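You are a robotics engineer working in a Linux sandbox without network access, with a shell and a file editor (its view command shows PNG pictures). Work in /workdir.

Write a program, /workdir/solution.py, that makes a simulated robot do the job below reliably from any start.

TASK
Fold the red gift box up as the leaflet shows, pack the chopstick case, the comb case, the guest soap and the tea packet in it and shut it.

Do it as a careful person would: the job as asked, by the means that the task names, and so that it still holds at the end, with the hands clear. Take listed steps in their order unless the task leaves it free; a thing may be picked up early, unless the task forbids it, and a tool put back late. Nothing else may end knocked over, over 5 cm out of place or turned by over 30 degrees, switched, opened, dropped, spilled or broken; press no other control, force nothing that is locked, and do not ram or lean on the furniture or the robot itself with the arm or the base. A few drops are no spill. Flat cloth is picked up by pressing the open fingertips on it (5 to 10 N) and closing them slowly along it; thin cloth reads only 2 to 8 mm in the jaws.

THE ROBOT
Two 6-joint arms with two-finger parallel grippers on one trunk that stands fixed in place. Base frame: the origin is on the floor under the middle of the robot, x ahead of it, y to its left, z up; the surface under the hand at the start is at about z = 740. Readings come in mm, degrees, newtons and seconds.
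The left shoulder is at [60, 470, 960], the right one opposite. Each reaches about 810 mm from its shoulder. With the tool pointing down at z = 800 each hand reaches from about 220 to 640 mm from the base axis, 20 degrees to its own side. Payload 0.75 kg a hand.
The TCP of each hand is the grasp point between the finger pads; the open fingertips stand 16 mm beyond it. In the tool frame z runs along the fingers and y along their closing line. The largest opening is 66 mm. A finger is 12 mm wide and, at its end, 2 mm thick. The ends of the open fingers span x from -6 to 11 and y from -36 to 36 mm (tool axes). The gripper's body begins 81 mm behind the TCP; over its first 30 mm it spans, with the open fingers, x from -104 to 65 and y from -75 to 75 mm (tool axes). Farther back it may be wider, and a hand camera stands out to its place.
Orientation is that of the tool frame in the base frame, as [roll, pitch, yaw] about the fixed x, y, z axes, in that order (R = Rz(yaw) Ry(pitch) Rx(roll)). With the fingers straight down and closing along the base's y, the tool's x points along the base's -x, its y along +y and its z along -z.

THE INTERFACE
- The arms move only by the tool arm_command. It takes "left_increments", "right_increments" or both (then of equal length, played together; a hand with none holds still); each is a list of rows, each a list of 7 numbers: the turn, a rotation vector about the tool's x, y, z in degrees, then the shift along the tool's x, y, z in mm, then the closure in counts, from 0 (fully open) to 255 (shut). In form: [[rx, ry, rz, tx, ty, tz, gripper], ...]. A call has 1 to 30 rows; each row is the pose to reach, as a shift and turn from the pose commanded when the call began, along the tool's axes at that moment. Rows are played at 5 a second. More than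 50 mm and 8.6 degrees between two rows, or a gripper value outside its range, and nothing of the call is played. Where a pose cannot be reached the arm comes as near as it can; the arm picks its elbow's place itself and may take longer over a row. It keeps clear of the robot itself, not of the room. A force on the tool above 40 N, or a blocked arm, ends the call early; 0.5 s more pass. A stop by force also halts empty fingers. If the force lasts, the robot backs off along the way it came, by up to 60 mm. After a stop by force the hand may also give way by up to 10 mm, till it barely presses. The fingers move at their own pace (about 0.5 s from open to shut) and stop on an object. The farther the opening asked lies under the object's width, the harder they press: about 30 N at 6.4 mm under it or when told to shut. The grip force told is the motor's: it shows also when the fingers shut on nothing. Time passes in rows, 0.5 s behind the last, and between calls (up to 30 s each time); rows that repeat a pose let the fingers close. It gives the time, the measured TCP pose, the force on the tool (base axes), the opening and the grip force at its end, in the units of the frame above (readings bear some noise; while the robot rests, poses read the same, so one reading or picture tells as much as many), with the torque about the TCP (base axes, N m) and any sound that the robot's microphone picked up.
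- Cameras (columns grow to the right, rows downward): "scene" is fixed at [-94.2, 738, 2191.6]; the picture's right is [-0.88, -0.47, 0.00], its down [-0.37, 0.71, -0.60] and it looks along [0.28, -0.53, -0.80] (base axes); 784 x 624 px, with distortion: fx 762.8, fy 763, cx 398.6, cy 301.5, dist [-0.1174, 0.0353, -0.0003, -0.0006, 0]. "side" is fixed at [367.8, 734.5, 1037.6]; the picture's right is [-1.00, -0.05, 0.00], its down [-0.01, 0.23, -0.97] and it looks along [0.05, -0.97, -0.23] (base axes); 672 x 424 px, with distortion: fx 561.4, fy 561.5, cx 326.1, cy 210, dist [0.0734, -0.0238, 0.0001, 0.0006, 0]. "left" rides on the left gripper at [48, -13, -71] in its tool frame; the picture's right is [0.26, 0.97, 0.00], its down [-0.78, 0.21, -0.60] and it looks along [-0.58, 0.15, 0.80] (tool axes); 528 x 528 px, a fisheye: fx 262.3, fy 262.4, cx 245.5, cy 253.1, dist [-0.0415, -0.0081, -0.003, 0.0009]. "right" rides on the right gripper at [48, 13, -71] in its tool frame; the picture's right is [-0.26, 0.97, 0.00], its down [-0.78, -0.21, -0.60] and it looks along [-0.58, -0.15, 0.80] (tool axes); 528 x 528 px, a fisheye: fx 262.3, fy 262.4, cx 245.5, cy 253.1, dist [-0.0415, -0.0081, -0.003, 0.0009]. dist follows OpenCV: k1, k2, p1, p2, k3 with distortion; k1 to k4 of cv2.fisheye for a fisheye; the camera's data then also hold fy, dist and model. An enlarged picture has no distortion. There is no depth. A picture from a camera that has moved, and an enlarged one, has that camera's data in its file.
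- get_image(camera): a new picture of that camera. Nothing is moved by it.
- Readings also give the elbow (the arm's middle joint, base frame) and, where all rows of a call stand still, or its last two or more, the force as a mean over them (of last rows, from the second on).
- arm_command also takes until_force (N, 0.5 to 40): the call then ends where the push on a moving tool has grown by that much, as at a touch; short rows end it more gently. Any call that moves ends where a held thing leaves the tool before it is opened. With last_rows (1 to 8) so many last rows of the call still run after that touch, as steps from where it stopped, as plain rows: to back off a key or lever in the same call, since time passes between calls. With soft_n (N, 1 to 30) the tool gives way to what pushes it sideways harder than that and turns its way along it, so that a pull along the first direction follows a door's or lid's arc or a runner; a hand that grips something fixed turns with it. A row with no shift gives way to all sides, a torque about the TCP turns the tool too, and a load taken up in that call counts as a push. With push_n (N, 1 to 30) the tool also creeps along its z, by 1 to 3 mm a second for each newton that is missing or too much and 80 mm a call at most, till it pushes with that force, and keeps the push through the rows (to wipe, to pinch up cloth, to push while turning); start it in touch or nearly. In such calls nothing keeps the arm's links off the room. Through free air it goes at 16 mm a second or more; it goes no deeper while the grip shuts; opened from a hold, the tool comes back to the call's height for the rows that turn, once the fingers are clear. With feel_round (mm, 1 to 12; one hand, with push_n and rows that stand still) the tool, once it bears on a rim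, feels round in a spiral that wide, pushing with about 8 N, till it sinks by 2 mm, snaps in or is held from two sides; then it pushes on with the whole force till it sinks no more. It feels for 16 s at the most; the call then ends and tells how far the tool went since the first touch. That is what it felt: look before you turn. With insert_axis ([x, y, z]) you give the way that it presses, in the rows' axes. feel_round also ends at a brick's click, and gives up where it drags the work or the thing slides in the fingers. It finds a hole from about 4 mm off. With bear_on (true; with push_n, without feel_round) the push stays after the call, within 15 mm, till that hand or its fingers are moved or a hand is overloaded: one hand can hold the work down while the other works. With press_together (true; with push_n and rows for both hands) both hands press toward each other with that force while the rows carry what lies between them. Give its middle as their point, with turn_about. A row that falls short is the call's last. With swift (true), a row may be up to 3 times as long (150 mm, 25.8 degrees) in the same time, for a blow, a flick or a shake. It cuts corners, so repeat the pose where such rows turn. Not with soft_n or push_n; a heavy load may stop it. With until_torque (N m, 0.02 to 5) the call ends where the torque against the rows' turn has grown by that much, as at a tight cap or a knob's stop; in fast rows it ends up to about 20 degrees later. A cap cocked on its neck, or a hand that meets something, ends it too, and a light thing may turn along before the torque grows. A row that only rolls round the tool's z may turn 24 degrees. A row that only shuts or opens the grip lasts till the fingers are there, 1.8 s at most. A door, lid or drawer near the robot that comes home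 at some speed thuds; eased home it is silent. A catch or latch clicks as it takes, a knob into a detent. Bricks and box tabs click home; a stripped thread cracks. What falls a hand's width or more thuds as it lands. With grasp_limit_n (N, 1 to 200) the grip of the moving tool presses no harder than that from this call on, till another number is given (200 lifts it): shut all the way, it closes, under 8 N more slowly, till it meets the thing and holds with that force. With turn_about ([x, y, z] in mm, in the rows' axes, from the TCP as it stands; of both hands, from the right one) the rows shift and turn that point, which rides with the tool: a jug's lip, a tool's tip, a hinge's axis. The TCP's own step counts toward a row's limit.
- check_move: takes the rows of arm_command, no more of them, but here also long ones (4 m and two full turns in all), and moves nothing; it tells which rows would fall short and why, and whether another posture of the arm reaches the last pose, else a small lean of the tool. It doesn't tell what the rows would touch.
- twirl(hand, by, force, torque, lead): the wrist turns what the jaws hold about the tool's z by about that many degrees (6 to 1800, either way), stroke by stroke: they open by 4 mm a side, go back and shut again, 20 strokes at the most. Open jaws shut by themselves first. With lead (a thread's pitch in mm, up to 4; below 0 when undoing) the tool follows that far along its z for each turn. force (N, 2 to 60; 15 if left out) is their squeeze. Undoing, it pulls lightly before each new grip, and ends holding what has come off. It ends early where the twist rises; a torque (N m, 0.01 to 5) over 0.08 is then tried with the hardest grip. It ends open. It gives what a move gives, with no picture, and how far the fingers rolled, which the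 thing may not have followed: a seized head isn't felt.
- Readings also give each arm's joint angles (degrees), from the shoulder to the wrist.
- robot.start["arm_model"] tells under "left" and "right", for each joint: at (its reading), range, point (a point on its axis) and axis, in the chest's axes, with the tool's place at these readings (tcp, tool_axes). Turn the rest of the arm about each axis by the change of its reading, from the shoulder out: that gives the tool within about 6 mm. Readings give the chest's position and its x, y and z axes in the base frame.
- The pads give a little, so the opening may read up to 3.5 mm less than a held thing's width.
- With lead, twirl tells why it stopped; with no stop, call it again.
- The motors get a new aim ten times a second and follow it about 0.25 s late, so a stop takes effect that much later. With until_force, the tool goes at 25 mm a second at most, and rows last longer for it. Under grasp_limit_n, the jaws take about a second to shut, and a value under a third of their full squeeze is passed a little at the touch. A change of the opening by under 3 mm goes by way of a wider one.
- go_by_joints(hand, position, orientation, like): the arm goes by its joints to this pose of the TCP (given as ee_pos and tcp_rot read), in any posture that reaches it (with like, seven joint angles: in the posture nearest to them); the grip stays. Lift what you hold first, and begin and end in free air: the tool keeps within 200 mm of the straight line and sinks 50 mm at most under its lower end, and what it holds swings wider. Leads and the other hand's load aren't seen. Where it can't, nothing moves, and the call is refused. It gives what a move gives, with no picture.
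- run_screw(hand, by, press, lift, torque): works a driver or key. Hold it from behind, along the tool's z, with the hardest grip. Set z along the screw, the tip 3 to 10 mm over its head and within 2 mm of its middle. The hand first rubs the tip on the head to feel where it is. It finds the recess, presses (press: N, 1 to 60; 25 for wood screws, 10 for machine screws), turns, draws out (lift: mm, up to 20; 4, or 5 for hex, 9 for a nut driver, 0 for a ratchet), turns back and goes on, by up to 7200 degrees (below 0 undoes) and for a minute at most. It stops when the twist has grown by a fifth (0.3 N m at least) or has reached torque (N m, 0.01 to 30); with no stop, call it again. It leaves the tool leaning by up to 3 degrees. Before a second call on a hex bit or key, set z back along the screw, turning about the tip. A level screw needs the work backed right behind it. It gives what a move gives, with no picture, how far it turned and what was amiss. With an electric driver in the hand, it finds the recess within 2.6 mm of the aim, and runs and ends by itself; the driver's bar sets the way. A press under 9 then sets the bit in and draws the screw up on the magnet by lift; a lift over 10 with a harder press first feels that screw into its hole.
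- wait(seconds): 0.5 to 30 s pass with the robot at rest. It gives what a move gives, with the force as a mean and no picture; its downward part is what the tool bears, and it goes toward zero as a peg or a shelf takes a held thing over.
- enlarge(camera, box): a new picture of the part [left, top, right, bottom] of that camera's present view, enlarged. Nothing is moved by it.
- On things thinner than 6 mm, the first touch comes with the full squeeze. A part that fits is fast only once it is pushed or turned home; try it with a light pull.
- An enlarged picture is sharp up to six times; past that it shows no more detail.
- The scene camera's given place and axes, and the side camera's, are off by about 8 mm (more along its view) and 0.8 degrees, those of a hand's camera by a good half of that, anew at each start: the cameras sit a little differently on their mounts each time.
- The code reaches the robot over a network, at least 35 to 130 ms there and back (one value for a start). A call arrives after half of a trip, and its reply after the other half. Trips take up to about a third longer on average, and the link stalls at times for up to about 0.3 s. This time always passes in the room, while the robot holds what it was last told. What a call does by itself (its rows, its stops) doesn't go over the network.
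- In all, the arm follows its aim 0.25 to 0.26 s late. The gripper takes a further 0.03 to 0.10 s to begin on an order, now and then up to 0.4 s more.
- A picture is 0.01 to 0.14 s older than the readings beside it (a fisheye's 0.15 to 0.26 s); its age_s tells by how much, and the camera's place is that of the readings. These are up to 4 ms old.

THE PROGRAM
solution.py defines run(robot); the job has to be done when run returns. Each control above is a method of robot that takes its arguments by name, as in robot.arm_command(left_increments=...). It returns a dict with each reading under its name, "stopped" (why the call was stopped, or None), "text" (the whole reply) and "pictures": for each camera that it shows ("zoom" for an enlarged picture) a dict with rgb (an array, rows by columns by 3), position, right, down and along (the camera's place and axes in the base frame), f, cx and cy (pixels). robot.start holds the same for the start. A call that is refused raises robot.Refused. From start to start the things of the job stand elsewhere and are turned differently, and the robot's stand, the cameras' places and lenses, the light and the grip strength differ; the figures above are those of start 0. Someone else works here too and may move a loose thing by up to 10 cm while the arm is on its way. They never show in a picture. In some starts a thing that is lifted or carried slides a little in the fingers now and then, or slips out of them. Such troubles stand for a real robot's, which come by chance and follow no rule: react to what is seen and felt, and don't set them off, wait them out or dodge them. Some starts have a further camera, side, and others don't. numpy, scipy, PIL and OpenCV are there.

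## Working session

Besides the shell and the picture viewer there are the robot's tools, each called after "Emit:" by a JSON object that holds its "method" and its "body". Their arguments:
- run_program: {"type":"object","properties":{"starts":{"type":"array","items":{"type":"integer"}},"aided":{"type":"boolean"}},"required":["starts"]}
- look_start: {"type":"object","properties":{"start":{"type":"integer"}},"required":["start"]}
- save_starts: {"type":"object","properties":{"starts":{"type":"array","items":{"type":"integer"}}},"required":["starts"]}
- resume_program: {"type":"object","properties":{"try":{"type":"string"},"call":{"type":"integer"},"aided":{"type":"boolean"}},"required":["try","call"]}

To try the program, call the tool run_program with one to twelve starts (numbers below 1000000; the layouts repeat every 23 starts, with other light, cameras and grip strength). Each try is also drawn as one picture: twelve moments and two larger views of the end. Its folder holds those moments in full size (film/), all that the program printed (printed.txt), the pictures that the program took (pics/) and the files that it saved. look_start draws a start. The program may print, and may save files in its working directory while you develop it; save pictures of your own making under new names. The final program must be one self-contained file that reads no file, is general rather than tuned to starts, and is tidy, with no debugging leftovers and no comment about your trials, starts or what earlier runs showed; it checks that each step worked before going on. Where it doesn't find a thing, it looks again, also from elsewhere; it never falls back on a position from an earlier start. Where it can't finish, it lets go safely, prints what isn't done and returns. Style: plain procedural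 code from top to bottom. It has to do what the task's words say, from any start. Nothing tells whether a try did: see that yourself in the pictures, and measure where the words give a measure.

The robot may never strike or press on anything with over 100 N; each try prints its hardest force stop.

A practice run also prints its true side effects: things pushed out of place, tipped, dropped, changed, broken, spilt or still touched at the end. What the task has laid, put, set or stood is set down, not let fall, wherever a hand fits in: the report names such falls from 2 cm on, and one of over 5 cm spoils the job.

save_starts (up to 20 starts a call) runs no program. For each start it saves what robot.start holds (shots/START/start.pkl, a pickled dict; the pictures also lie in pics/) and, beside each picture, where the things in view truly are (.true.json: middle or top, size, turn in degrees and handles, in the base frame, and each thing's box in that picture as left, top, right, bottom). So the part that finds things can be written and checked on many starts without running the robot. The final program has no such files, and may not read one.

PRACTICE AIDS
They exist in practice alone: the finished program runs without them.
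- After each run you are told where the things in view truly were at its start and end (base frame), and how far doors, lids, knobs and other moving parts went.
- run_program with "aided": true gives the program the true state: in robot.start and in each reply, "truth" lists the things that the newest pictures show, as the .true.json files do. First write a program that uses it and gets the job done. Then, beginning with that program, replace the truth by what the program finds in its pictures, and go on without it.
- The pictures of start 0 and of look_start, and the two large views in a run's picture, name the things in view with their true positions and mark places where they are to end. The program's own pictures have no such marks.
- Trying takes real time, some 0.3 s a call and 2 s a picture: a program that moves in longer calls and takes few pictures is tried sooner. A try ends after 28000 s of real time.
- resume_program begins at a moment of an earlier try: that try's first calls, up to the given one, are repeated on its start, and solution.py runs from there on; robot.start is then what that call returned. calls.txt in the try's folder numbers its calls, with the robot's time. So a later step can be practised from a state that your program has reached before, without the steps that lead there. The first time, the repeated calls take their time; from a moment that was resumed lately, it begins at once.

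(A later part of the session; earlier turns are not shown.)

```bash
cd /workdir; wc -l src/*.py; cat src/h_fold.py
```

```text
  111 src/a_kin.py
  250 src/b_arm.py
  114 src/c_model.py
  237 src/d_cam.py
  146 src/e_calib.py
  104 src/f_things.py
   96 src/g_air.py
   60 src/g_hold.py
  267 src/h_fold.py
  182 src/i_pack.py
  149 src/j_lid.py
  230 src/m_main.py
 1946 total


# ---------------------------------------------------------------- folding the tray

def flap_pose(hand, x, z, tilt, gap, spin=0, u=-8):
    """The hand leaned outward, its outer fingertip x inside the side's crease and z over the table."""
    s = SIDE[hand]
    return at(u, s * (100.5 - x), z) + gap / 2 * way(0, -s * cosd(tilt), sind(tilt)), lean(90 * s, tilt, spin)


def trace(hand, steps, speed, spin=0, u=-8, force=None):
    """Lead the outer fingertip through the steps (x, z, tilt, gap), with a force (inward, downward)."""
    for x, z, tilt, gap in steps:
        move(hand, [flap_pose(hand, x, z, tilt, gap, spin, u)], speed, counts(gap),
             None if force is None else way(0, -SIDE[hand] * force[0], -force[1]), gradual=True)
        repf('%d %d' % (x, z), hand)  #dev


def round_knee(angle, radius, tilt, gap):
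    """The step that has the fingertip on the inner wall while that swings about the slightly raised outer wall's end."""
    return -56.5 - radius * cosd(angle) - sind(angle), 9 + radius * sind(angle) - 1.5 * cosd(angle), tilt, gap


def shape_flap(hand, outer, top, inner):
    BOX.update({hand + ' outer': outer, hand + ' top': top, hand + ' inner': inner})


def lift_flap(hand):
    """Stroke the side flap's edge off the table, hook under it and bend the inner wall up, so that it stays raised."""
    travel(hand, *flap_pose(hand, -140, 50, 3, 66), OPEN)
    for tilt, reach, force in ((3, -115.3, (8, 4)), (28, -113.3, (4, 2))):
        level = 1.3 * (tilt > 3)
        move(hand, [flap_pose(hand, -127, 8 + level, tilt, 66, 0, -2)])
        trace(hand, [(-125, level - 2, tilt, 66)], 30, u=-2)
        trace(hand, [(reach, level - 1.5, tilt, 66)], 15, force=force)
        if tilt == 3:
            trace(hand, [(reach, 6, tilt, 66)], 15, force=(8, 0))
            trace(hand, [(-126, 6, tilt, 66)], 30, force=(0, 0))
    for step, force in (((-113, 8, 24, 66), 3), ((-112, 18, 16, 66), 3), ((-109, 30, 9, 66), 2), ((-103, 42, 6, 66), 1),
                        ((-95, 52, 6, 66), 0), ((-84, 61, 6, 60), 0), ((-70, 64, 6, 50), 0)):
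        shape_flap(hand, 8, step[1], 0)  #dev
        trace(hand, [step], 30, force=(force, 0))
    trace(hand, [round_knee(75, 47, 8, 40), round_knee(95, 44, 8, 36)], 30)
    shape_flap(hand, 2, 32, 10)
    trace(hand, [round_knee(60, 44, 8, 50), (-120, 34, 8, 66), (-125, 70, 8, 66)], 60)


def hook_flap(hand, spin):
    """Get a fingertip behind the raised inner wall and push that up."""
    travel(hand, *flap_pose(hand, -126, 70, 10, 66, spin), OPEN)
    trace(hand, [(-124, 10, 10, 66), (-112, 13, 10, 66), (-102, 26, 10, 66)], 60, spin)
    shape_flap(hand, 2, 75, 10)
    trace(hand, [round_knee(50, 44, 10, 56), round_knee(70, 44, 10, 44)], 45, spin)


def crease_walls():
    """Pin the front and then the back wall and tip the blank by its right inner wall, so that each keeps a slope."""
    hook_flap('right', 0)
    trace('right', [round_knee(90, 40, 2, 24), (-63.5, 21, 0, 10)], 40, u=0)
    p0, R0 = at(0, -160, 21), lean(-90, 0, 0)
    for name, end, before, most, pin in (('front', -1, 20, 50, (-102, 25, lean(84, 30, -90))),
                                         ('back', 1, 29, 74, (104, 70, lean(92, 33, 5)))):
        mark('crease ' + name)  #dev
        R1, crease = rot(way(0, -end), before) @ R0, at(56 * end, 0, CARD / 2)

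        def tip_through(first, last):
            turns = [rot(way(0, end), angle) for angle in np.linspace(first, last, 6)[1:]]
            move('right', [(crease + Q @ (p0 - crease), Q @ R1) for Q in turns], 50)
            rep('tip %d' % last, 'right', name, 'right outer', 'right top', 'right inner')  #dev

        set_grip('right', counts(10))
        move('right', [(p0, R1)], 60)
        set_grip('right', SHUT)
        let_go('left')
        press({'left': pin}, 14)
        free = 0.535 * (most - 8.5)
        tip_through(0, most)
        rest(2)
        tip_through(most, free)
        let_go('left', height=30)
        move('left', [(aim('left')[0] + way(0, 130, 90), None)])
        tip_through(free, 0)
        BOX[name] = free
        if end < 0:
            press({'left': (0, 60, lean(92, 30, -30))}, 14)
    press({'left': (0, 158, lean(88, 40, -90))}, 22, OPEN)
    set_grip('right', counts(30))
    move('right', [(p0 + way(-15, -25, 30), None), (p0 + way(-30, -30, 75), None)], 60)
    shape_flap('right', 2, 32, 10)


def raise_back_wall():
    """Take the lid's side between the open jaws and swing it far over, so that the back wall stays upright."""
    def fork(angle, off=-12, skew=25, dip=2, r=112):
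        return on_wall(1, angle, r, -84, off), rot(way(0, -1), angle) @ lean(skew - 90, 90 - dip, skew + 180)

    p, R = fork(BOX['back'], -13, np.interp(BOX['back'], (35, 62), (15, 25)), 7)
    travel('right', p + way(0, -70, 40), R, OPEN)
    move('right', [(p + way(0, -70, 0), R)])
    move('right', [(p, R)], 60)
    set_grip('right', 160)
    steps = ((45, -12, 20), (62,), (80,), (98,), (115, -12, 28, 0), (135, -12, 30, -5, 118), (151, -12, 32, -12, 122))
    move('right', [fork(*step) for step in steps if step[0] > BOX['back']], 60)
    rep('over', 'right', 'back', 'lid')  #dev
    rest(30)
    move('right', [fork(130, skew=30, dip=-3), fork(105, dip=0), fork(82, 0)], 60)
    BOX['back'] = 84
    withdraw('right', 85, grip=80)


def raise_front_wall():
    """Hook one finger under the front wall's edge and fold it far over, so that it stays upright."""
    def hook(angle, depth, gap):
        R = lean(180, 16, 90)
        p = on_wall(-1, angle, 56.6, -30, 0.75) + depth * R[:, 2] if angle < 70 \
            else on_wall(-1, angle, 56.6 - depth, -30, 0.75)
        return p + gap / 2 * way(cosd(16), 0, sind(16)), R

    p, R = hook(BOX['front'], 18, 66)
    travel('right', p + way(-5, 0) - 60 * R[:, 2], R, OPEN)
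    move('right', [(p + way(-5, 0), R)], 50)
    move('right', [(p, R)], 20)
    move('right', [hook(angle, depth, 66) for angle, depth in ((30, 16), (45, 13), (70, 10), (90, 10))
                   if angle > BOX['front']], 40)
    set_grip('right', 60)
    move('right', [hook(angle, 10, 50) for angle in (110, 130, 150)], 40)
    rep('over', 'right', 'front')  #dev
    rest(30)
    move('right', [hook(angle, 10, 50) for angle in (125, 100, 72)], 60)
    BOX['front'] = 85
    move('right', [(aim('right')[0] + 60 * Z, None)])


def hold_inside():
    """Press on the floor with the right hand, whose flank then keeps the front wall from tipping in."""
    R = lean(-90, 0, 180)
    travel('right', at(-25, -70, 90), R, 60)
    move('right', [(at(-25, -70, 30), R)])
    press({'right': (-34, -70, R)}, 20, 60)


def free_front_wall():
    """Press on the floor farther in, so that the front wall can stand quite upright."""
    let_go('right', height=12)
    press({'right': (-22, -70, lean(-90, 0, 180))}, 20, 60)


def fold_ear(hand, wall):
    """Push the ear far round with the shut fingertips, so that it keeps a right angle."""
    s, end, name = SIDE[hand], 1 if wall == 'back' else -1, '%s %s ear' % (hand, wall)
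    mark(name)  #dev
    angles = (0, 15, 40, 80, 110, 135, 150)
    # for each angle: the fingertips' height on the ear, and the hand's azimuth, tilt and spin
    if name == 'right back ear':
        postures = ((36, 76, 50, 0), (36, 80, 50, 0), (36, 85, 48, 0), (36, 90, 42, 0), (36, 94, 41, 0), (36, 98, 41, 0),
                    (36, 100, 42, 0))
    elif wall == 'back':
        postures = ((25, 76, 52, 0), (24, 80, 52, 0), (22, 85, 51, 0), (16, 90, 48, 0), (14, 96, 48, 0), (14, 99, 48, 0),
                    (14, 100, 48, 0))
    else:
        postures = ((20, 165, 24, 0), (20, 160, 22, -5), (18, 145, 19, -40), (16, 120, 18, -100), (14, 90, 21, -150),
                    (14, 75, 24, -170), (14, 65, 24, -175))

    def pose(angle, off):
        height, azimuth, tilt, spin = (np.interp(angle, angles, column) for column in zip(*postures))
        return on_panel(name, end * (56 + height), s * 138.5, -off, angle), lean(s * azimuth, tilt, s * spin)

    p, R = pose(BOX[name], 14)
    travel(hand, p + way(0, 25 * s, 55), R, SHUT)
    move(hand, [(p, R)], 80)
    path = [pose(angle, 6) for angle in angles[:-1] if angle > BOX[name] + 10] + [pose(150, 5)]
    blend(name, 150)  #dev
    move(hand, path, 50)
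    blend()  #dev
    rep('over', hand, name, wall)  #dev
    rest(10)
    BOX[name] = 88
    move(hand, [pose(angle, 9) for angle in (135, 110, 80)], 80)
    move(hand, [(aim(hand)[0] + way(0, 15 * s) - 70 * aim(hand)[1][:, 2], None)])
    rep('out', hand, name, wall)  #dev


def right_the_wall(wall):
    """Push a wall, which has given way while its ear was folded, upright again with the left fingertips."""
    start = min(BOX[wall] - 6, 68)
    if wall == 'back':
        R = lean(90, 50, 0)
        travel('left', on_wall(1, start, 120, 175, 17), R, SHUT)
        move('left', [(on_wall(1, start, 120, 124, 17), R)])
        move('left', [(on_wall(1, angle, 120, 124, 17), R) for angle in (80, 91, 78)], 50)
        move('left', [(on_wall(1, 78, 120, 175, 14), R)])
    else:
        R = lean(160, 22, -30)
        travel('left', on_wall(-1, start, 45, 82, 10) + 60 * Z, R, SHUT)
        move('left', [(on_wall(-1, start, 45, 82, 10), R)])
        move('left', [(on_wall(-1, angle, 45, 82, off), R) for angle, off in ((80, 6), (90, 5), (72, 8))], 50)
        move('left', [(aim('left')[0] + 70 * Z, R)])
    BOX[wall] = 84


def bend_knee(hand):
    """Bend both creases of the wall's top well, and lift the outer wall so that a finger fits under it."""
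    def clamp(outer, inner, r=38):
        return flap_pose(hand, -58 * cosd(outer) - r * cosd(inner), 58 * sind(outer) + r * sind(inner) + 2,
                         90 - inner, 0, 180)

    hook_flap(hand, 180)
    trace(hand, [round_knee(90, 42, 12, 40), round_knee(112, 42, 16, 40), (-31, 34, 25, 32), (-27, 26, 28, 24)], 45, 180)
    rest(3)
    trace(hand, [(-34, 38, 22, 32), round_knee(92, 34, 4, 20)], 50, 180)
    move(hand, [clamp(3, 88)], 30, SHUT, gradual=True)
    repf('shut', hand)  #dev
    move(hand, [clamp(15, 92), clamp(30, 98), clamp(52, 100), clamp(22, 98)], 40)
    set_grip(hand, OPEN)
    shape_flap(hand, 18, 67, 10)
    dump('knee', hand)  #dev


def behind_outer(angle):
    """The step that has the fingertip behind the outer wall at that angle."""
    radius, tilt = np.interp(angle, (50, 78), (53, 48)), np.interp(angle, (50, 78), (27, 33))
    return -radius * cosd(angle) - sind(angle), radius * sind(angle) - cosd(angle), tilt, 66


def straddle(hand):
    """Bring the open jaws down over a side wall that stands half up."""
    x, z, _, gap = behind_outer(BOX[hand + ' outer'] - 8)
    p, R = flap_pose(hand, x, z - 4, 16, gap, 180)
    travel(hand, p - 70 * R[:, 2], R, OPEN)
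    move(hand, [(p, R)], 40)


def roll_side(hand):
    """Stand the outer wall up with one finger and roll the inner wall down with the other, till its tabs click."""
    mark('under')  #dev
    start, askew = BOX[hand + ' outer'], 180 + 7 * SIDE[hand]
    if start < 28:
        trace(hand, [(-70, 12, 20, 66), (-55, 13, 22, 66)], 50, 180)
    for angle in (35, 50, 65, 78, 89):
        if angle > min(start, 88):
            shape_flap(hand, angle, 72, 10); mark('outer')  #dev
            trace(hand, [behind_outer(angle)], 40, askew)
    shape_flap(hand, 90, 90, 90)
    mark('roll')  #dev
    STATE['clicks'] = 0
    trace(hand, [(-2, 46, 32, 52)], 20, askew)
    trace(hand, [(-1, 37, 25, 50), (-1, 27, 15, 42), (-1, 17, 5, 30), (-1, 10, 0, 24)], 20, 180)
    for gap in (5, 3.5, 5.5, 0):
        for z, force in ((19, 0), (10, 12)):
            move(hand, [flap_pose(hand, -2, z, 0, 6, 180)], 8, counts(gap), -force * Z, True)
            repf('%s %s clicks %d' % (gap, z, STATE['clicks']), hand)  #dev
        dry_clicks()  #dev
        if STATE['clicks'] >= 2:
            set_grip(hand, SHUT)
            BOX.update({'%s %s ear' % (hand, wall): 90 for wall in ('front', 'back')})
            return True
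        move(hand, [flap_pose(hand, -1, 10, 0, 16, 180)], 20, counts(16), np.zeros(3))
    return False


def carry_box(hand, place):
    """Draw the box over the table by the side wall that the hand holds."""
    p, R = aim(hand)
    spot, Q = in_box(p), rot(Z, place[2] - BOX['yaw'])
    BOX.update(zip(BOX, place))
    move(hand, [(at(*spot), Q @ R)], 60)
    push(hand, -16 * Z)
```

```bash
cd /workdir; cat src/j_lid.py src/m_main.py
```

```text
# ---------------------------------------------------------------- the lid

def lid_slope():
    return 180 - BOX['back'] - BOX['lid']


def on_lid(slope, r, v, off):
    """The point r along the lid, which rises at that slope from its hinge, off its outer face."""
    hinge = on_wall(1, BOX['back'], 57, v, 0)
    return hinge + way(-r * cosd(slope) + off * sind(slope), 0, r * sind(slope) + off * cosd(slope))


def on_tuck(slope, bend, d, v, off):
    """The point d along the tuck flap, which is bent by that much, off its outer face."""
    a = slope - bend
    return on_lid(slope, 109, v, 0) + way(-d * cosd(a) + off * sind(a), 0, d * sind(a) + off * cosd(a))


def hold_wall(hand):
    """Pinch a finished side wall and keep it down on the table."""
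    R = lean(0, 0, 180)
    travel(hand, at(-28, 98 * SIDE[hand], 90), R, counts(30))
    move(hand, [(at(-28, 98 * SIDE[hand], 30), R)], 80)
    set_grip(hand, SHUT)
    push(hand, -14 * Z)


def leave_wall(hand):
    ARM[hand]['aim'] = read_joints(hand)
    play({hand: [ARM[hand]['aim']] * 3}, {hand: counts(24)}, {hand: np.zeros(3)})
    move(hand, [(aim(hand)[0] * vec(1, 1, 0) + (TABLE + 110) * Z, None)], 80)
    move(hand, [(at(-40, 170 * SIDE[hand], 140), None)])


def bend_tuck(hand):
    """Pinch the tuck flap from the side and roll the wrist to crease it."""
    s, slope = SIDE[hand], lid_slope()

    def pinch(bend, v=72):
        return on_tuck(slope, bend, 30, s * v, 0), rot(way(0, -1), bend + 90 - slope) @ lean(90 * s, 90, 90 * s)

    p, R = pinch(BOX['tuck'], 150)
    travel(hand, p + 40 * Z, R, counts(50))
    move(hand, [pinch(BOX['tuck'], 110), pinch(BOX['tuck'])], 80)
    set_grip(hand, SHUT)
    path = [pinch(bend) for bend in (25, 50, 75, 100, 112) if bend > BOX['tuck']]
    blend('tuck', 112)  #dev
    move(hand, path, 60)
    rep('tuck over', hand, 'tuck', 'lid', 'back')  #dev
    blend('tuck', 52)  #dev
    move(hand, [pinch(80), pinch(52)], 60)
    blend()  #dev
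    BOX['tuck'] = 52
    set_grip(hand, counts(24))
    move(hand, [pinch(52, 115), (pinch(52, 170)[0] + 40 * Z, None)])


def fold_wing(hand):
    """Push the wing far round with the shut fingertips, so that it keeps a right angle."""
    s, name = SIDE[hand], hand + ' wing'

    def pose(angle, off):
        azimuth = np.interp(angle, (0, 40, 80, 155), (74, 80, 90, 104))
        return on_panel(name, 113 + 54, s * (92.7 + 39), -off, angle), lean(s * azimuth, 62, -90 * s)

    p, R = pose(BOX[name], 16)
    travel(hand, p + way(0, 35 * s, 50), R, SHUT)
    move(hand, [(p, R)], 80)
    path = [pose(angle, 4) for angle in (10, 25, 45, 65, 85, 105, 125, 140, 150) if angle > BOX[name]]
    STATE['watch'] = name, 'lid', 'back'  #dev
    BOX[name] = 88
    follow(hand, path, 50)
    rest(10)
    follow(hand, [pose(135, 10), pose(110, 10), pose(80, 12)], 80)
    withdraw(hand, 60)
    rep('out', hand, name, 'lid', 'back')  #dev


def steer(slope, bend, d, gap):
    """The left hand astride the lid's corner: one fingertip d along the tuck flap, the other on the lid."""
    forward = np.degrees(np.arcsin((d * sind(bend) - 4 * cosd(bend) + 2.5) / gap)) - slope
    R = rot(way(0, -1), forward) @ lean(90, np.interp(slope, (35, 85), (12, 52)), -90)
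    corner = 5 * abs(R[:, 0] @ way(sind(slope - bend), 0, cosd(slope - bend)))
    return on_tuck(slope, bend, d, 8, 1.5 + corner) + gap / 2 * way(cosd(forward), 0, sind(forward)), R


def back_the_box():
    """Set the right fingertips behind the back wall, so that the box cannot slide away."""
    wrist = unit(way(0.47, -0.6, 0.66))
    across = unit(np.cross(way(1, 0), wrist))
    R = np.stack([np.cross(across, -wrist), across, -wrist], 1)
    if R[:, 0] @ way(1, 0) > 0:
        R = R @ rot(Z, 180)
    p = on_wall(1, BOX['back'], 32, -5, 6)
    travel('right', p + way(40, -130, 50), R, counts(40))
    move('right', [(p + way(18, -30, 15), R)])
    move('right', [(p, R)], 25)


def lead_lid_in():
    """Bring the lid down with the tuck flap bent under it, till that is behind the front wall."""
    start = lid_slope()

    def go(slope, bend, d, gap):
        slope = min(slope, start)
        BOX.update(lid=180 - BOX['back'] - slope, tuck=bend)
        mark('steer %d' % slope)  #dev
        force = (bend > 50) * way(1.2 * cosd(slope), 0, -3.5)
        move('left', [steer(slope, bend, d, gap)], 30, counts(gap), force, True)
        rep('steer %d %d' % (slope, bend), 'left', 'lid', 'tuck', 'left wing', 'right wing', 'back', 'front')  #dev

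    p, R = steer(start, 46, 38, 66)
    travel('left', p + way(10, 130, 30), R, OPEN)
    move('left', [(p + way(12, 30, 14), R), (p + way(8, 0, 8), R)])
    for step in ((start, 46, 38, 66), (82, 58, 38, 66), (74, 74, 37, 62), (66, 88, 36, 58), (60, 98, 35, 54)):
        go(*step)
    back_the_box()
    rep('backed','right')  #dev
    for step in ((50, 105, 34, 50), (40, 107, 33, 50), (30, 107, 33, 50), (18, 105, 32, 50)):
        go(*step)
        sabotage('lid %d' % step[0])  #dev
    dump('entered')  #dev


def shut_lid():
    """Lead the lid in, unless it is in already, and press it home with one fingertip."""
    def on_top(slope, forward, gap):
        p = on_lid(slope, 68, 8, 2) - gap / 2 * way(cosd(forward), 0, sind(forward))
        return p, rot(way(0, -1), forward) @ lean(90, 12, -90)

    if lid_slope() > 22:
        lead_lid_in()
    else:
        back_the_box()
        p, R = on_top(20, 13, 58)
        travel('left', p + 40 * Z, R, counts(58))
    for slope, forward, gap in ((13, 13, 58), (7, 2, 66), (-1, -6, 66)):
        BOX.update(lid=180 - BOX['back'] - slope, tuck=85)
        mark('press')  #dev
        move('left', [on_top(slope, forward, gap)], 20, counts(gap), -5 * Z, True)
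        rep('press %d' % slope, 'left', 'lid', 'tuck', 'left wing', 'right wing', 'back', 'front')  #dev
    rest(20)
    dump('pressed')  #dev
    move('left', [(aim('left')[0] + 60 * Z, None)], 30, push=0 * Z)
    withdraw('right', 60)
    look('right', 'back', 'lid')
    rest(20)


# ---------------------------------------------------------------- the job

# where the box stands for the walls and the left side, for the right side, and for packing and the lid
FIRST_PLACE, SECOND_PLACE, LAST_PLACE = vec(372, -92, 0), vec(420, 40, 0), vec(345, -25, 0)
WALLS = ('front', 'back')


def take_bearings():
    PARK['left'] = left_parks()[0]
    for hand in SIDE:
        jump(hand, PARK[hand], tool(0, 0, 0))
    pictures = calibrate_all()
    calibrated(pictures)  #dev
    for name in ITEMS:
        place = find_item(name, [pictures[k] for k in (0, 9, 10, 11, 20, 21, 22)])
        if place is not None:
            LYING[name] = place
    survey(pictures)
    for name in ITEMS:
        if name not in LYING:
            seek(name)


def clear_the_way(margin=12):
    """Lay aside what lies on the blank or where the box and the hands will move, as far as a free hand can."""
    swept = [card_points({**BOX, **dict(zip(BOX, place))})[:, :2] for place in slide_path(FIRST_PLACE)]
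    busy = np.vstack([*swept, patch(350, 480, 110, 170), patch(345, 395, -355, -305), patch(450, 460, -390, -320),
                      patch(250, 260, -285, -265)])
    roomy = np.vstack([busy, patch(250, 350, 60, 120), patch(480, 620, 60, 170)])
    for name in reversed(ITEMS):
        if name in LYING and nearest_hand(LYING[name]) in free_hands():
            for points in (roomy, busy)[margin < 12:]:
                if distance_to(name, LYING[name], points).min() > margin or shift(name, points):
                    break


def attempt(what, action, *hands):
    """Run an action and give its result; if the robot stops it, get the hands clear."""
    try:
        return action()
    except Stopped as stop:
        print('stopped while trying to %s: %s' % (what, stop))
        for hand in hands:
            get_clear(hand)
        return None


def achieve(what, hand, action, loose, done, tries=3):
    """Do something to the box and look; repeat that till the look shows it done."""
    for _ in range(tries):
        clear_the_way(2)
        attempt(what, action, hand)
        look(hand, *loose)
        if done():
            return
        print('NOT DONE', what)  #dev
    raise Failed('could not ' + what)


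def place_blank():
    for slack in (1, 1, 1, 1.4, 2):
        look('right')
        if np.all(np.abs(box_place() - FIRST_PLACE) < slack * vec(4, 7, 2.5)):
            return
        clear_the_way(2)
        attempt('slide the blank', lambda: slide_box(FIRST_PLACE), *SIDE)
    raise Failed('the blank does not slide into place')


def raise_right_flap():
    press({'left': (0, 10, tool(90, 35, 10))}, 18)
    look('right')
    achieve('raise the right flap', 'right', lambda: lift_flap('right'), ['right top'], lambda: BOX['right top'] > 18, 4)


def crease():
    achieve('crease the front and back wall', 'right', crease_walls, (*WALLS, 'right top'),
            lambda: BOX['front'] > 13 and BOX['back'] > 20)


def raise_back():
    achieve('raise the back wall', 'right', raise_back_wall, WALLS, lambda: BOX['back'] > 72)


def raise_front():
    achieve('raise the front wall', 'right', raise_front_wall, WALLS, lambda: BOX['front'] > 72)


def fold_an_ear(hand, wall):
    name = '%s %s ear' % (hand, wall)
    achieve('fold the ' + name, hand, lambda: fold_ear(hand, wall), (*WALLS, name), lambda: BOX[name] > 70)


def fold_left_ears():
    hold_inside()
    let_go('left', height=70)
    look('left', *WALLS)
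    for wall in ('back', 'front'):
        fold_an_ear('left', wall)
        if wall == 'front':
            free_front_wall()
        achieve('stand the %s wall upright' % wall, 'left', lambda: right_the_wall(wall), WALLS, lambda: BOX[wall] > 79)


def raise_left_flap():
    achieve('raise the left flap', 'left', lambda: lift_flap('left'), ['left top'], lambda: BOX['left top'] > 18, 4)


def lock_side(hand):
    """Roll a side wall in over the ears till it clicks; the hand is left holding it."""
    def roll():
        if BOX[hand + ' outer'] < 10:
            bend_knee(hand)
        else:
            straddle(hand)
        return roll_side(hand)

    for _ in range(3):
        clear_the_way(2)
        if attempt('lock the %s side' % hand, roll, hand):
            return
        print('NOT DONE lock', hand)  #dev
        set_grip(hand, OPEN)
        withdraw(hand, 60, 60)
        shape_flap(hand, min(BOX[hand + ' outer'], 50), 70, 20)
        look(hand, *[hand + part for part in (' outer', ' top', ' inner')])
    raise Failed('the %s side wall does not click home' % hand)


def lock_left_side():
    lock_side('left')


def fold_right_ears():
    let_go('right', height=70)
    look('right', 'back')
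    carry_box('left', SECOND_PLACE)
    look('right', 'back')
    for wall in ('back', 'front'):
        fold_an_ear('right', wall)


def lock_right_side():
    lock_side('right')


def bring_near():
    leave_wall('left')
    look('left', 'back')
    carry_box('right', LAST_PLACE)
    leave_wall('right')
    look('right', 'back')


def pack_things():
    for name in ITEMS:
        transfer(name, lambda: packing_plan(name, (14, 8)))
        if not in_tray(name):
            shift(name, np.vstack([patch(250, 620, -170, 120), patch(440, 620, 120, 170)]))
            transfer(name, lambda: packing_plan(name, (14, 8, 2)))
        if not in_tray(name):
            raise Failed('there is no way to pack the ' + name)
        del LYING[name]
        for hand in SIDE:
            if np.linalg.norm(aim(hand)[0] - vantage_pose(hand)[0]) > 30:
                look(hand, 'back')


def fold_tuck():
    hold_wall('right')
    look('left', 'back')
    achieve('bend the tuck flap', 'left', lambda: bend_tuck('left'), ('back', 'tuck'), lambda: BOX['tuck'] > 38)


def fold_a_wing(hand):
    name = hand + ' wing'
    achieve('fold the ' + name, hand, lambda: fold_wing(hand), ('back', name), lambda: BOX[name] > 76)


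def fold_left_wing():
    fold_a_wing('left')


def fold_right_wing():
    hold_wall('left')
    leave_wall('right')
    look('right', 'back')
    fold_a_wing('right')


def close_box():
    leave_wall('left')
    look('left', 'back')
    achieve('shut the lid', 'left', shut_lid, ('back', 'lid'), lambda: lid_slope() < 7)


JOB = (take_bearings, clear_the_way, place_blank, raise_right_flap, crease, raise_back, raise_front, fold_left_ears,
       raise_left_flap, lock_left_side, fold_right_ears, lock_right_side, bring_near, pack_things, fold_tuck,
       fold_left_wing, fold_right_wing, close_box)


def give_up():
    """Set down what is carried, let go of the box and draw both hands back."""
    for hand in SIDE:
        try:
            if STATE['carrying'] and holds(hand, STATE['carrying']):
                p, R = aim(hand)
                play({hand: plan(hand, [(vec(p[0], p[1], TABLE + 5), R)], 25)}, until_force=15)
        except (Failed, STATE['robot'].Refused) as trouble:
            print('the %s hand went no lower: %s' % (hand, trouble))
        try:
            get_clear(hand)
            park(hand)
        except (Failed, STATE['robot'].Refused) as trouble:
            print('the %s hand is not back in its place: %s' % (hand, trouble))


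def run(robot):
    begin(robot)
    for number, step in enumerate(JOB):
        try:
            step()
        except (Failed, robot.Refused) as trouble:
            print('Gave up: %s.' % trouble)
            print('Not done: %s.' % ', '.join(left.__name__.replace('_', ' ') for left in JOB[number:]))
            give_up()
            return
    print('The box is folded, packed and shut.')
```

```bash
cd /workdir; cat src/b_arm.py src/c_model.py
```

```text
# ---------------------------------------------------------------- moving the arms

STATE = {}
ARM = {}
OPEN, SHUT = 0, 255
GIVE = vec(0.15, 0.16, 0.13, 0.6, 0.35, 1.0)


def counts(gap):
    """The gripper's closure for an opening in mm."""
    return int(round(255 * (1 - gap / 66)))


def begin(robot):
    STATE.update(robot=robot, reply=robot.start, clicks=0, carrying=None)
    STATE['scene error'] = np.zeros(6)
    for hand in SIDE:
        ARM[hand] = dict(offset=np.zeros(6), shift=np.zeros(3), mount=np.zeros(6), grip=OPEN,
                         band=vec(0.15, 0.82, 0.45, 0.27, 0.28, 0.3), sag=vec(0, 0.16, 0.11, 0.3, 0.3, 0),
                         heading=np.zeros(6), push=np.zeros(3), rests=[], adrift=False)
        ARM[hand]['aim'] = ARM[hand]['sent'] = read_joints(hand)


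def read_joints(hand):
    reply, s = STATE['reply'], -SIDE[hand]
    coarse = np.array(reply[hand + '_joint angles'], float)[[0, 1, 3, 4, 5, 6]] * vec(s, 1, 1, s, 1, s)
    R = Rotation.from_euler('xyz', reply[hand + '_tcp_rot'], degrees=True).as_matrix()
    fine = solve_joints(hand, np.array(reply[hand + '_ee_pos'], float), R, coarse)
    return coarse if fine is None else np.clip(fine, coarse - 0.06, coarse + 0.06)


def tip_at(hand, q):
    """True place and axes of the fingertips for the joint readings q."""
    p, R = chain(hand, q + ARM[hand]['offset'])[:2]
    return p + R @ TIP + ARM[hand]['shift'], R


def tip(hand):
    return tip_at(hand, read_joints(hand))


def aim(hand):
    return tip_at(hand, ARM[hand]['aim'])


def joints_for(hand, p, R, near=None):
    """Joint readings at which the fingertips truly have that pose; None if there are none."""
    arm = ARM[hand]
    near = vec(0, 0, 90, 0, 60, 0) if near is None else near + arm['offset']
    q = solve_joints(hand, p - R @ TIP - arm['shift'], R, near)
    if q is None:
        return None
    q = q - arm['offset']
    return q if np.all((q > LIMITS[:, 0] + 2) & (q < LIMITS[:, 1] - 1.5)) else None


def ease(hand, p, R):
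    """How far the joints stay from where the arm works badly, in degrees; below zero the pose is no good."""
    q = joints_for(hand, p, R)
    return -99 if q is None else min(q[2] - 35, q[4] - 22, 122 - q[4], 64 - q[1], 165 - abs(q[5]))


def jump(hand, p, R):
    """Go by the joints, which also makes the commanded pose known."""
    q = solve_joints(hand, p, R, vec(0, 0, 90, 0, 60, 0))
    angles = Rotation.from_matrix(R).as_euler('xyz', degrees=True)
    STATE['reply'] = STATE['robot'].go_by_joints(hand=hand, position=p.tolist(), orientation=angles.tolist(),
                                                 like=STATE['reply'][hand + '_joint angles'])
    ARM[hand].update(sent=q, aim=read_joints(hand), heading=np.zeros(6), adrift=False)


def regain(hand):
    """In free air, make the commanded pose known again if a stop has changed it."""
    if ARM[hand]['adrift']:
        jump(hand, *chain(hand, ARM[hand]['sent'])[:2])


def plan(hand, poses, speed, count=None):
    """Joint rows along straight pieces through the poses (place, axes), at speed mm/s."""
    q = ARM[hand]['aim']
    p, R = tip_at(hand, q)
    knots, times = [(p, R)], [0.0]
    for p1, R1 in poses:
        R1 = R if R1 is None else R1
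        seconds = max(np.linalg.norm(p1 - p) / min(speed, 150),
                      np.linalg.norm(turn_vector(R1 @ R.T)) / min(30, 0.6 * speed))
        p, R = np.asarray(p1, float), R1
        knots.append((p, R))
        times.append(times[-1] + seconds + 1e-6)
    rows = []
    for t in np.linspace(0, times[-1], (count or int(np.ceil(times[-1] * 5))) + 1)[1:]:
        k = min(np.searchsorted(times, t) - 1, len(times) - 2)
        (p0, R0), (p1, R1) = knots[k], knots[k + 1]
        s = (t - times[k]) / (times[k + 1] - times[k])
        q = joints_for(hand, p0 + s * (p1 - p0), turn(s * turn_vector(R1 @ R0.T)) @ R0, q)
        if q is None:
            raise Failed('the %s hand cannot reach %s' % (hand, np.round(p1)))
        rows.append(q)
    return rows


def split_long_rows(commands):
    result = {hand: [] for hand in commands}
    last = {hand: np.r_[ARM[hand]['sent'], rows[0][6]] for hand, rows in commands.items()}
    for row in zip(*commands.values()):
        pieces = 1
        for hand, q in zip(commands, row):
            (p0, R0), (p1, R1) = chain(hand, last[hand][:6])[:2], chain(hand, q[:6])[:2]
            size = max(np.linalg.norm(p1 - p0) / 46, np.linalg.norm(turn_vector(R1 @ R0.T)) / 8)
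            pieces = max(pieces, int(np.ceil(size)))
        for hand, q in zip(commands, row):
            result[hand].extend(np.linspace(last[hand], q, pieces + 1)[1:])
            last[hand] = q
    return result


def closures(start, end, count):
    """Closures for count rows, in even steps that are large enough for the fingers to take directly."""
    steps = int(np.clip(abs(end - start) // 13, 1, count))
    return start + (end - start) * np.ceil(np.linspace(0, steps, count + 1)[1:] - 1e-6) / steps


def play(rows, grips=None, pushes=None, gradual=False, **options):
    """Play joint rows {hand: rows}, each joint led by its friction and held up against its sag."""
    count = max(len(r) for r in rows.values())
    commands = {}
    for hand, qs in rows.items():
        arm, commands[hand] = ARM[hand], []
        grip = (grips or {}).get(hand, arm['grip'])
        jaws, arm['grip'] = closures(arm['grip'] if gradual else grip, grip, count), grip
        forces = np.linspace(arm['push'], (pushes or {}).get(hand, arm['push']), count + 1)[1:]
        for q, arm['push'], jaw in zip(list(qs) + [qs[-1]] * (count - len(qs)), forces, jaws):
            p, R, points, axes = chain(hand, q)
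            load = np.cross(axes, p + R @ TIP - points) @ arm['push'] / 1000
            arm['heading'] = np.clip(arm['heading'] + (q - arm['aim']) / 0.04, -1, 1)
            arm['aim'] = q
            lead = arm['heading'] * arm['band'] - arm['sag'] * gravity_torque(hand, q) + GIVE * load
            commands[hand].append(np.r_[q + lead, jaw])
    send(commands, **options)


def send(commands, **options):
    """Send rows of joint angles and closures {hand: rows} as the robot's increments."""
    commands = split_long_rows(commands)
    for first in range(0, len(next(iter(commands.values()))), 30):
        increments = {}
        for hand, rows in commands.items():
            p0, R0 = chain(hand, ARM[hand]['sent'])[:2]
            increments[hand + '_increments'] = []
            for row in rows[first:first + 30]:
                p, R = chain(hand, row[:6])[:2]
                increments[hand + '_increments'].append(
                    [*turn_vector(R0.T @ R).tolist(), *(R0.T @ (p - p0)).tolist(), int(round(row[6]))])
                ARM[hand]['sent'] = row[:6]
        reply = STATE['reply'] = STATE['robot'].arm_command(**increments, **options)
        STATE['clicks'] += sum(line.count('click') for line in reply['text'].splitlines() if 'heard' in line)
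        if reply['stopped']:
            go_on(commands, first, reply['stopped'])
            return


def go_on(commands, first, reason):
    """A stop resets both hands' commands. Card slipping from the jaws is no reason not to play the remaining rows."""
    wanted = {hand: np.r_[ARM[hand]['sent'], ARM[hand]['grip']] for hand in SIDE}
    for hand in SIDE:
        q = read_joints(hand)
        ARM[hand].update(sent=q - ARM[hand]['sag'] * gravity_torque(hand, q), adrift=True)
    row = re.search(r'row (\d+)', reason)
    if 'left the tool' not in reason or not row or STATE['carrying']:
        for hand in commands:
            ARM[hand].update(aim=read_joints(hand), heading=np.zeros(6), push=np.zeros(3))
        raise Stopped(reason)
    rest_of = {hand: rows[min(first + int(row[1]), len(rows) - 1):] for hand, rows in commands.items()}
    count = len(next(iter(rest_of.values())))
    send({hand: rest_of.get(hand, [wanted[hand]] * count) for hand in SIDE})


def move(hand, poses, speed=120, grip=None, push=None, gradual=False):
    play({hand: plan(hand, poses, speed)}, None if grip is None else {hand: grip},
         None if push is None else {hand: push}, gradual)


def follow(hand, poses, speed):
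    """Lead the fingertips through the poses against a load, making up each time for the lag that shows."""
    for p, R in poses:
        lag = aim(hand)[0] - tip(hand)[0]
        move(hand, [(p + lag * min(1, 16 / (np.linalg.norm(lag) + 1e-9)), R)], speed)
        rep('follow', hand, *STATE.get('watch', ()))  #dev


def even_rows(hand, poses):
    """Joint rows from here through the poses with all joints turning evenly; None if one is out of reach."""
    rows = [ARM[hand]['aim']]
    for p, R in poses:
        q = joints_for(hand, p, R)
        if q is None:
            return None
        count = max(np.abs(q - rows[-1]).max() / 7.5, np.linalg.norm(p - tip_at(hand, rows[-1])[0]) / 30)
        rows.extend([*np.linspace(rows[-1], q, int(count) + 2)[1:], q])
    return rows


def swing(hand, p, R, grip):
    """Go to a pose high over the table, turning the wrist as far as that takes."""
    rows = even_rows(hand, [(p, R)])
    if rows is None:
        raise Failed('the %s hand cannot reach %s' % (hand, np.round(p)))
    play({hand: rows[1:]}, {hand: grip})


def move_both(paths, speed=120, grips=None):
    play({hand: plan(hand, poses, speed) for hand, poses in paths.items()}, grips)


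def move_together(paths, speed):
    """Both hands set out and arrive at the same time."""
    count = max(len(plan(hand, poses, speed)) for hand, poses in paths.items())
    play({hand: plan(hand, poses, speed, count) for hand, poses in paths.items()})


def set_grip(hand, grip, **options):
    play({hand: [ARM[hand]['aim']] * 2}, {hand: grip}, **options)


def push(hand, force):
    """Lean on what the hand touches with this force, without going anywhere."""
    play({hand: [ARM[hand]['aim']] * 3}, None, {hand: force})


def withdraw(hand, distance, speed=120, grip=None):
    """Draw the hand back along its fingers."""
    p, R = aim(hand)
    move(hand, [(p - distance * R[:, 2], R)], speed, grip, np.zeros(3))


def note_rest(hand):
    """Learn the joints' friction and sag from where the arm has come to rest in free air."""
    arm, q = ARM[hand], read_joints(hand)
    arm['rests'].append((arm['sent'] - q, arm['heading'].copy(), gravity_torque(hand, q)))
    lag, heading, torque = (np.array(v) for v in zip(*arm['rests']))
    for j in (0, 1, 2, 4):
        A = np.vstack([np.stack([heading[:, j], -torque[:, j]], 1), [[0.7, 0], [0, 2.0]]])
        b = np.r_[lag[:, j], 0.7 * arm['band'][j], 2.0 * arm['sag'][j]]
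        arm['band'][j], arm['sag'][j] = np.linalg.lstsq(A, b, rcond=None)[0]


def rest(seconds=0.5):
    STATE['reply'] = STATE['robot'].wait(seconds=seconds)


# ---------------------------------------------------------------- the box's shape
# Box axes: u from the front wall toward the lid, v to the left, w up; mm on the flat blank.

CARD = 1.5


def mirrored(half):
    return half + [(u, -v) for u, v in half[::-1]]


def make_panels():
    """name: (parent, a point on the crease, the crease's axis, outline)"""
    ear = [(58, 98.5), (58, 145.8), (62.3, 150), (95.1, 150), (109.1, 125), (111.1, 98.5)]
    wing = [(114.9, 92.7), (116.4, 100.7), (119.7, 108), (126.2, 116.5), (134.7, 124.5), (146.7, 132),
            (161.2, 141.1), (200.3, 141.1), (217.8, 92.7)]
    inner = [(-50.6, 217.8), (-40.5, 217.8), (-39.5, 219.8), (-19.5, 219.8), (-18.5, 217.8)]
    panels = {
        'base': (None, (0, 0), X, mirrored([(-56, 100.5), (56, 100.5)])),
        'front': ('base', (-56, 0), Y,
                  mirrored([(-102, 0.01), (-103.5, 5.5), (-107, 9.5), (-112.6, 11), (-112.6, 98.5), (-56, 98.5)])),
        'back': ('base', (56, 0), -Y, mirrored([(56, 98.5), (113, 98.5)])),
        'lid': ('back', (113, 0), -Y, mirrored([(113, 92.7), (222, 92.7)])),
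        'tuck': ('lid', (222, 0), -Y,
                 mirrored([(222, 88.1), (251.5, 88.1), (260, 86.4), (267, 81.7), (271.8, 74.5), (273.5, 66.1)]))}
    for side, s in SIDE.items():
        for name, parent, crease, outline in (
                ('front ear', 'front', 98.5, [(-u, v) for u, v in ear]),
                ('back ear', 'back', 98.5, ear),
                ('wing', 'lid', 92.7, wing),
                ('outer', 'base', 100.5, [(-56.5, 100.5), (-56.5, 157.7), (56.5, 157.7), (56.5, 100.5)]),
                ('top', side + ' outer', 157.7, [(-53.6, 157.7), (-53.4, 162.5), (53.4, 162.5), (53.6, 157.7)]),
                ('inner', side + ' top', 162.5, [(-53.4, 162.5), *inner, *[(-u, v) for u, v in inner[::-1]], (53.4, 162.5)])):
            panels[side + ' ' + name] = (parent, (0, crease * s), X * s, [(u, v * s) for u, v in outline])
    return panels


def sample_rims(step=4.0):
    """Points along all the panels' outlines: panel number, point, outward direction, and the corner before it."""
    rows = []
    for number, panel in enumerate(PANELS.values()):
        a = np.array(panel[3], float)
        b = np.roll(a, -1, 0)
        sense = np.sign((a[:, 0] * b[:, 1] - a[:, 1] * b[:, 0]).sum())
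        for p, q in zip(a, b):
            n, d = max(1, round(np.linalg.norm(q - p) / step)), unit(q - p)
            rows += [(number, [*(p + (q - p) * (k + 0.5) / n), 0], [sense * d[1], -sense * d[0], 0],
                      [*(p + (q - p) * k / n), 0]) for k in range(n)]
    return [np.array(column) for column in zip(*rows)]


def hangs_on(name, crease):
    return name is not None and (name == crease or hangs_on(PANELS[name][0], crease))


PANELS = make_panels()
CREASES = list(PANELS)[1:]
RIM_PANEL, RIM_POINT, RIM_OUT, RIM_CORNER = sample_rims()
RIM_TURNS = np.array([[hangs_on(name, crease) for crease in CREASES] for name in PANELS])[RIM_PANEL]
BOX = dict.fromkeys(['x', 'y', 'yaw', *CREASES], 0.0)


def frames(box):
    """For each panel the turn and shift that carry its flat coordinates into the room."""
    result = {'base': (rot(Z, box['yaw']), vec(box['x'], box['y'], TABLE + CARD / 2))}
    for name, (parent, point, axis, _) in PANELS.items():
        if parent:
            (R, t), Q, p = result[parent], rot(axis, box[name]), vec(*point, 0)
            result[name] = (R @ Q, t + R @ (p - Q @ p))
    return result


def rim_frames(box):
    R, t = (np.array(column) for column in zip(*frames(box).values()))
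    return R[RIM_PANEL], t[RIM_PANEL]


def card_points(box):
    """Points spread over all the panels."""
    R, t = rim_frames(box)
    middles = np.array([(*np.mean(panel[3], 0), 0) for panel in PANELS.values()])[RIM_PANEL]
    return np.vstack([(np.einsum('nij,nj->ni', R, middles + scale * (RIM_POINT - middles)) + t)[::step]
                      for scale, step in ((1, 2), (0.75, 5), (0.5, 7), (0.25, 11))])


def box_place():
    return vec(BOX['x'], BOX['y'], BOX['yaw'])


def at(u, v, w):
    """The room's point at box coordinates u, v and height w over the table."""
    return vec(BOX['x'], BOX['y'], TABLE) + rot(Z, BOX['yaw']) @ vec(u, v, w)


def in_box(p):
    return rot(Z, -BOX['yaw']) @ (p - vec(BOX['x'], BOX['y'], TABLE))


def lean(azimuth, tilt, spin):
    """tool(), with the directions counted from the box's u."""
    return tool(azimuth + BOX['yaw'], tilt, spin + BOX['yaw'])


def on_panel(name, u, v, w, angle=None):
    """The room's point at a panel's flat coordinates, with its crease at that angle."""
    R, t = frames(BOX if angle is None else dict(BOX, **{name: angle}))[name]
    return R @ vec(u, v, w) + t


def on_wall(end, angle, r, v, off):
    """The point r up the back (end 1) or front wall (end -1) at that angle, off its outer face."""
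    c, s = np.cos(np.radians(angle)), np.sin(np.radians(angle))
    return at(end * (56 + r * c + off * s), v, CARD / 2 + r * s - off * c)
```

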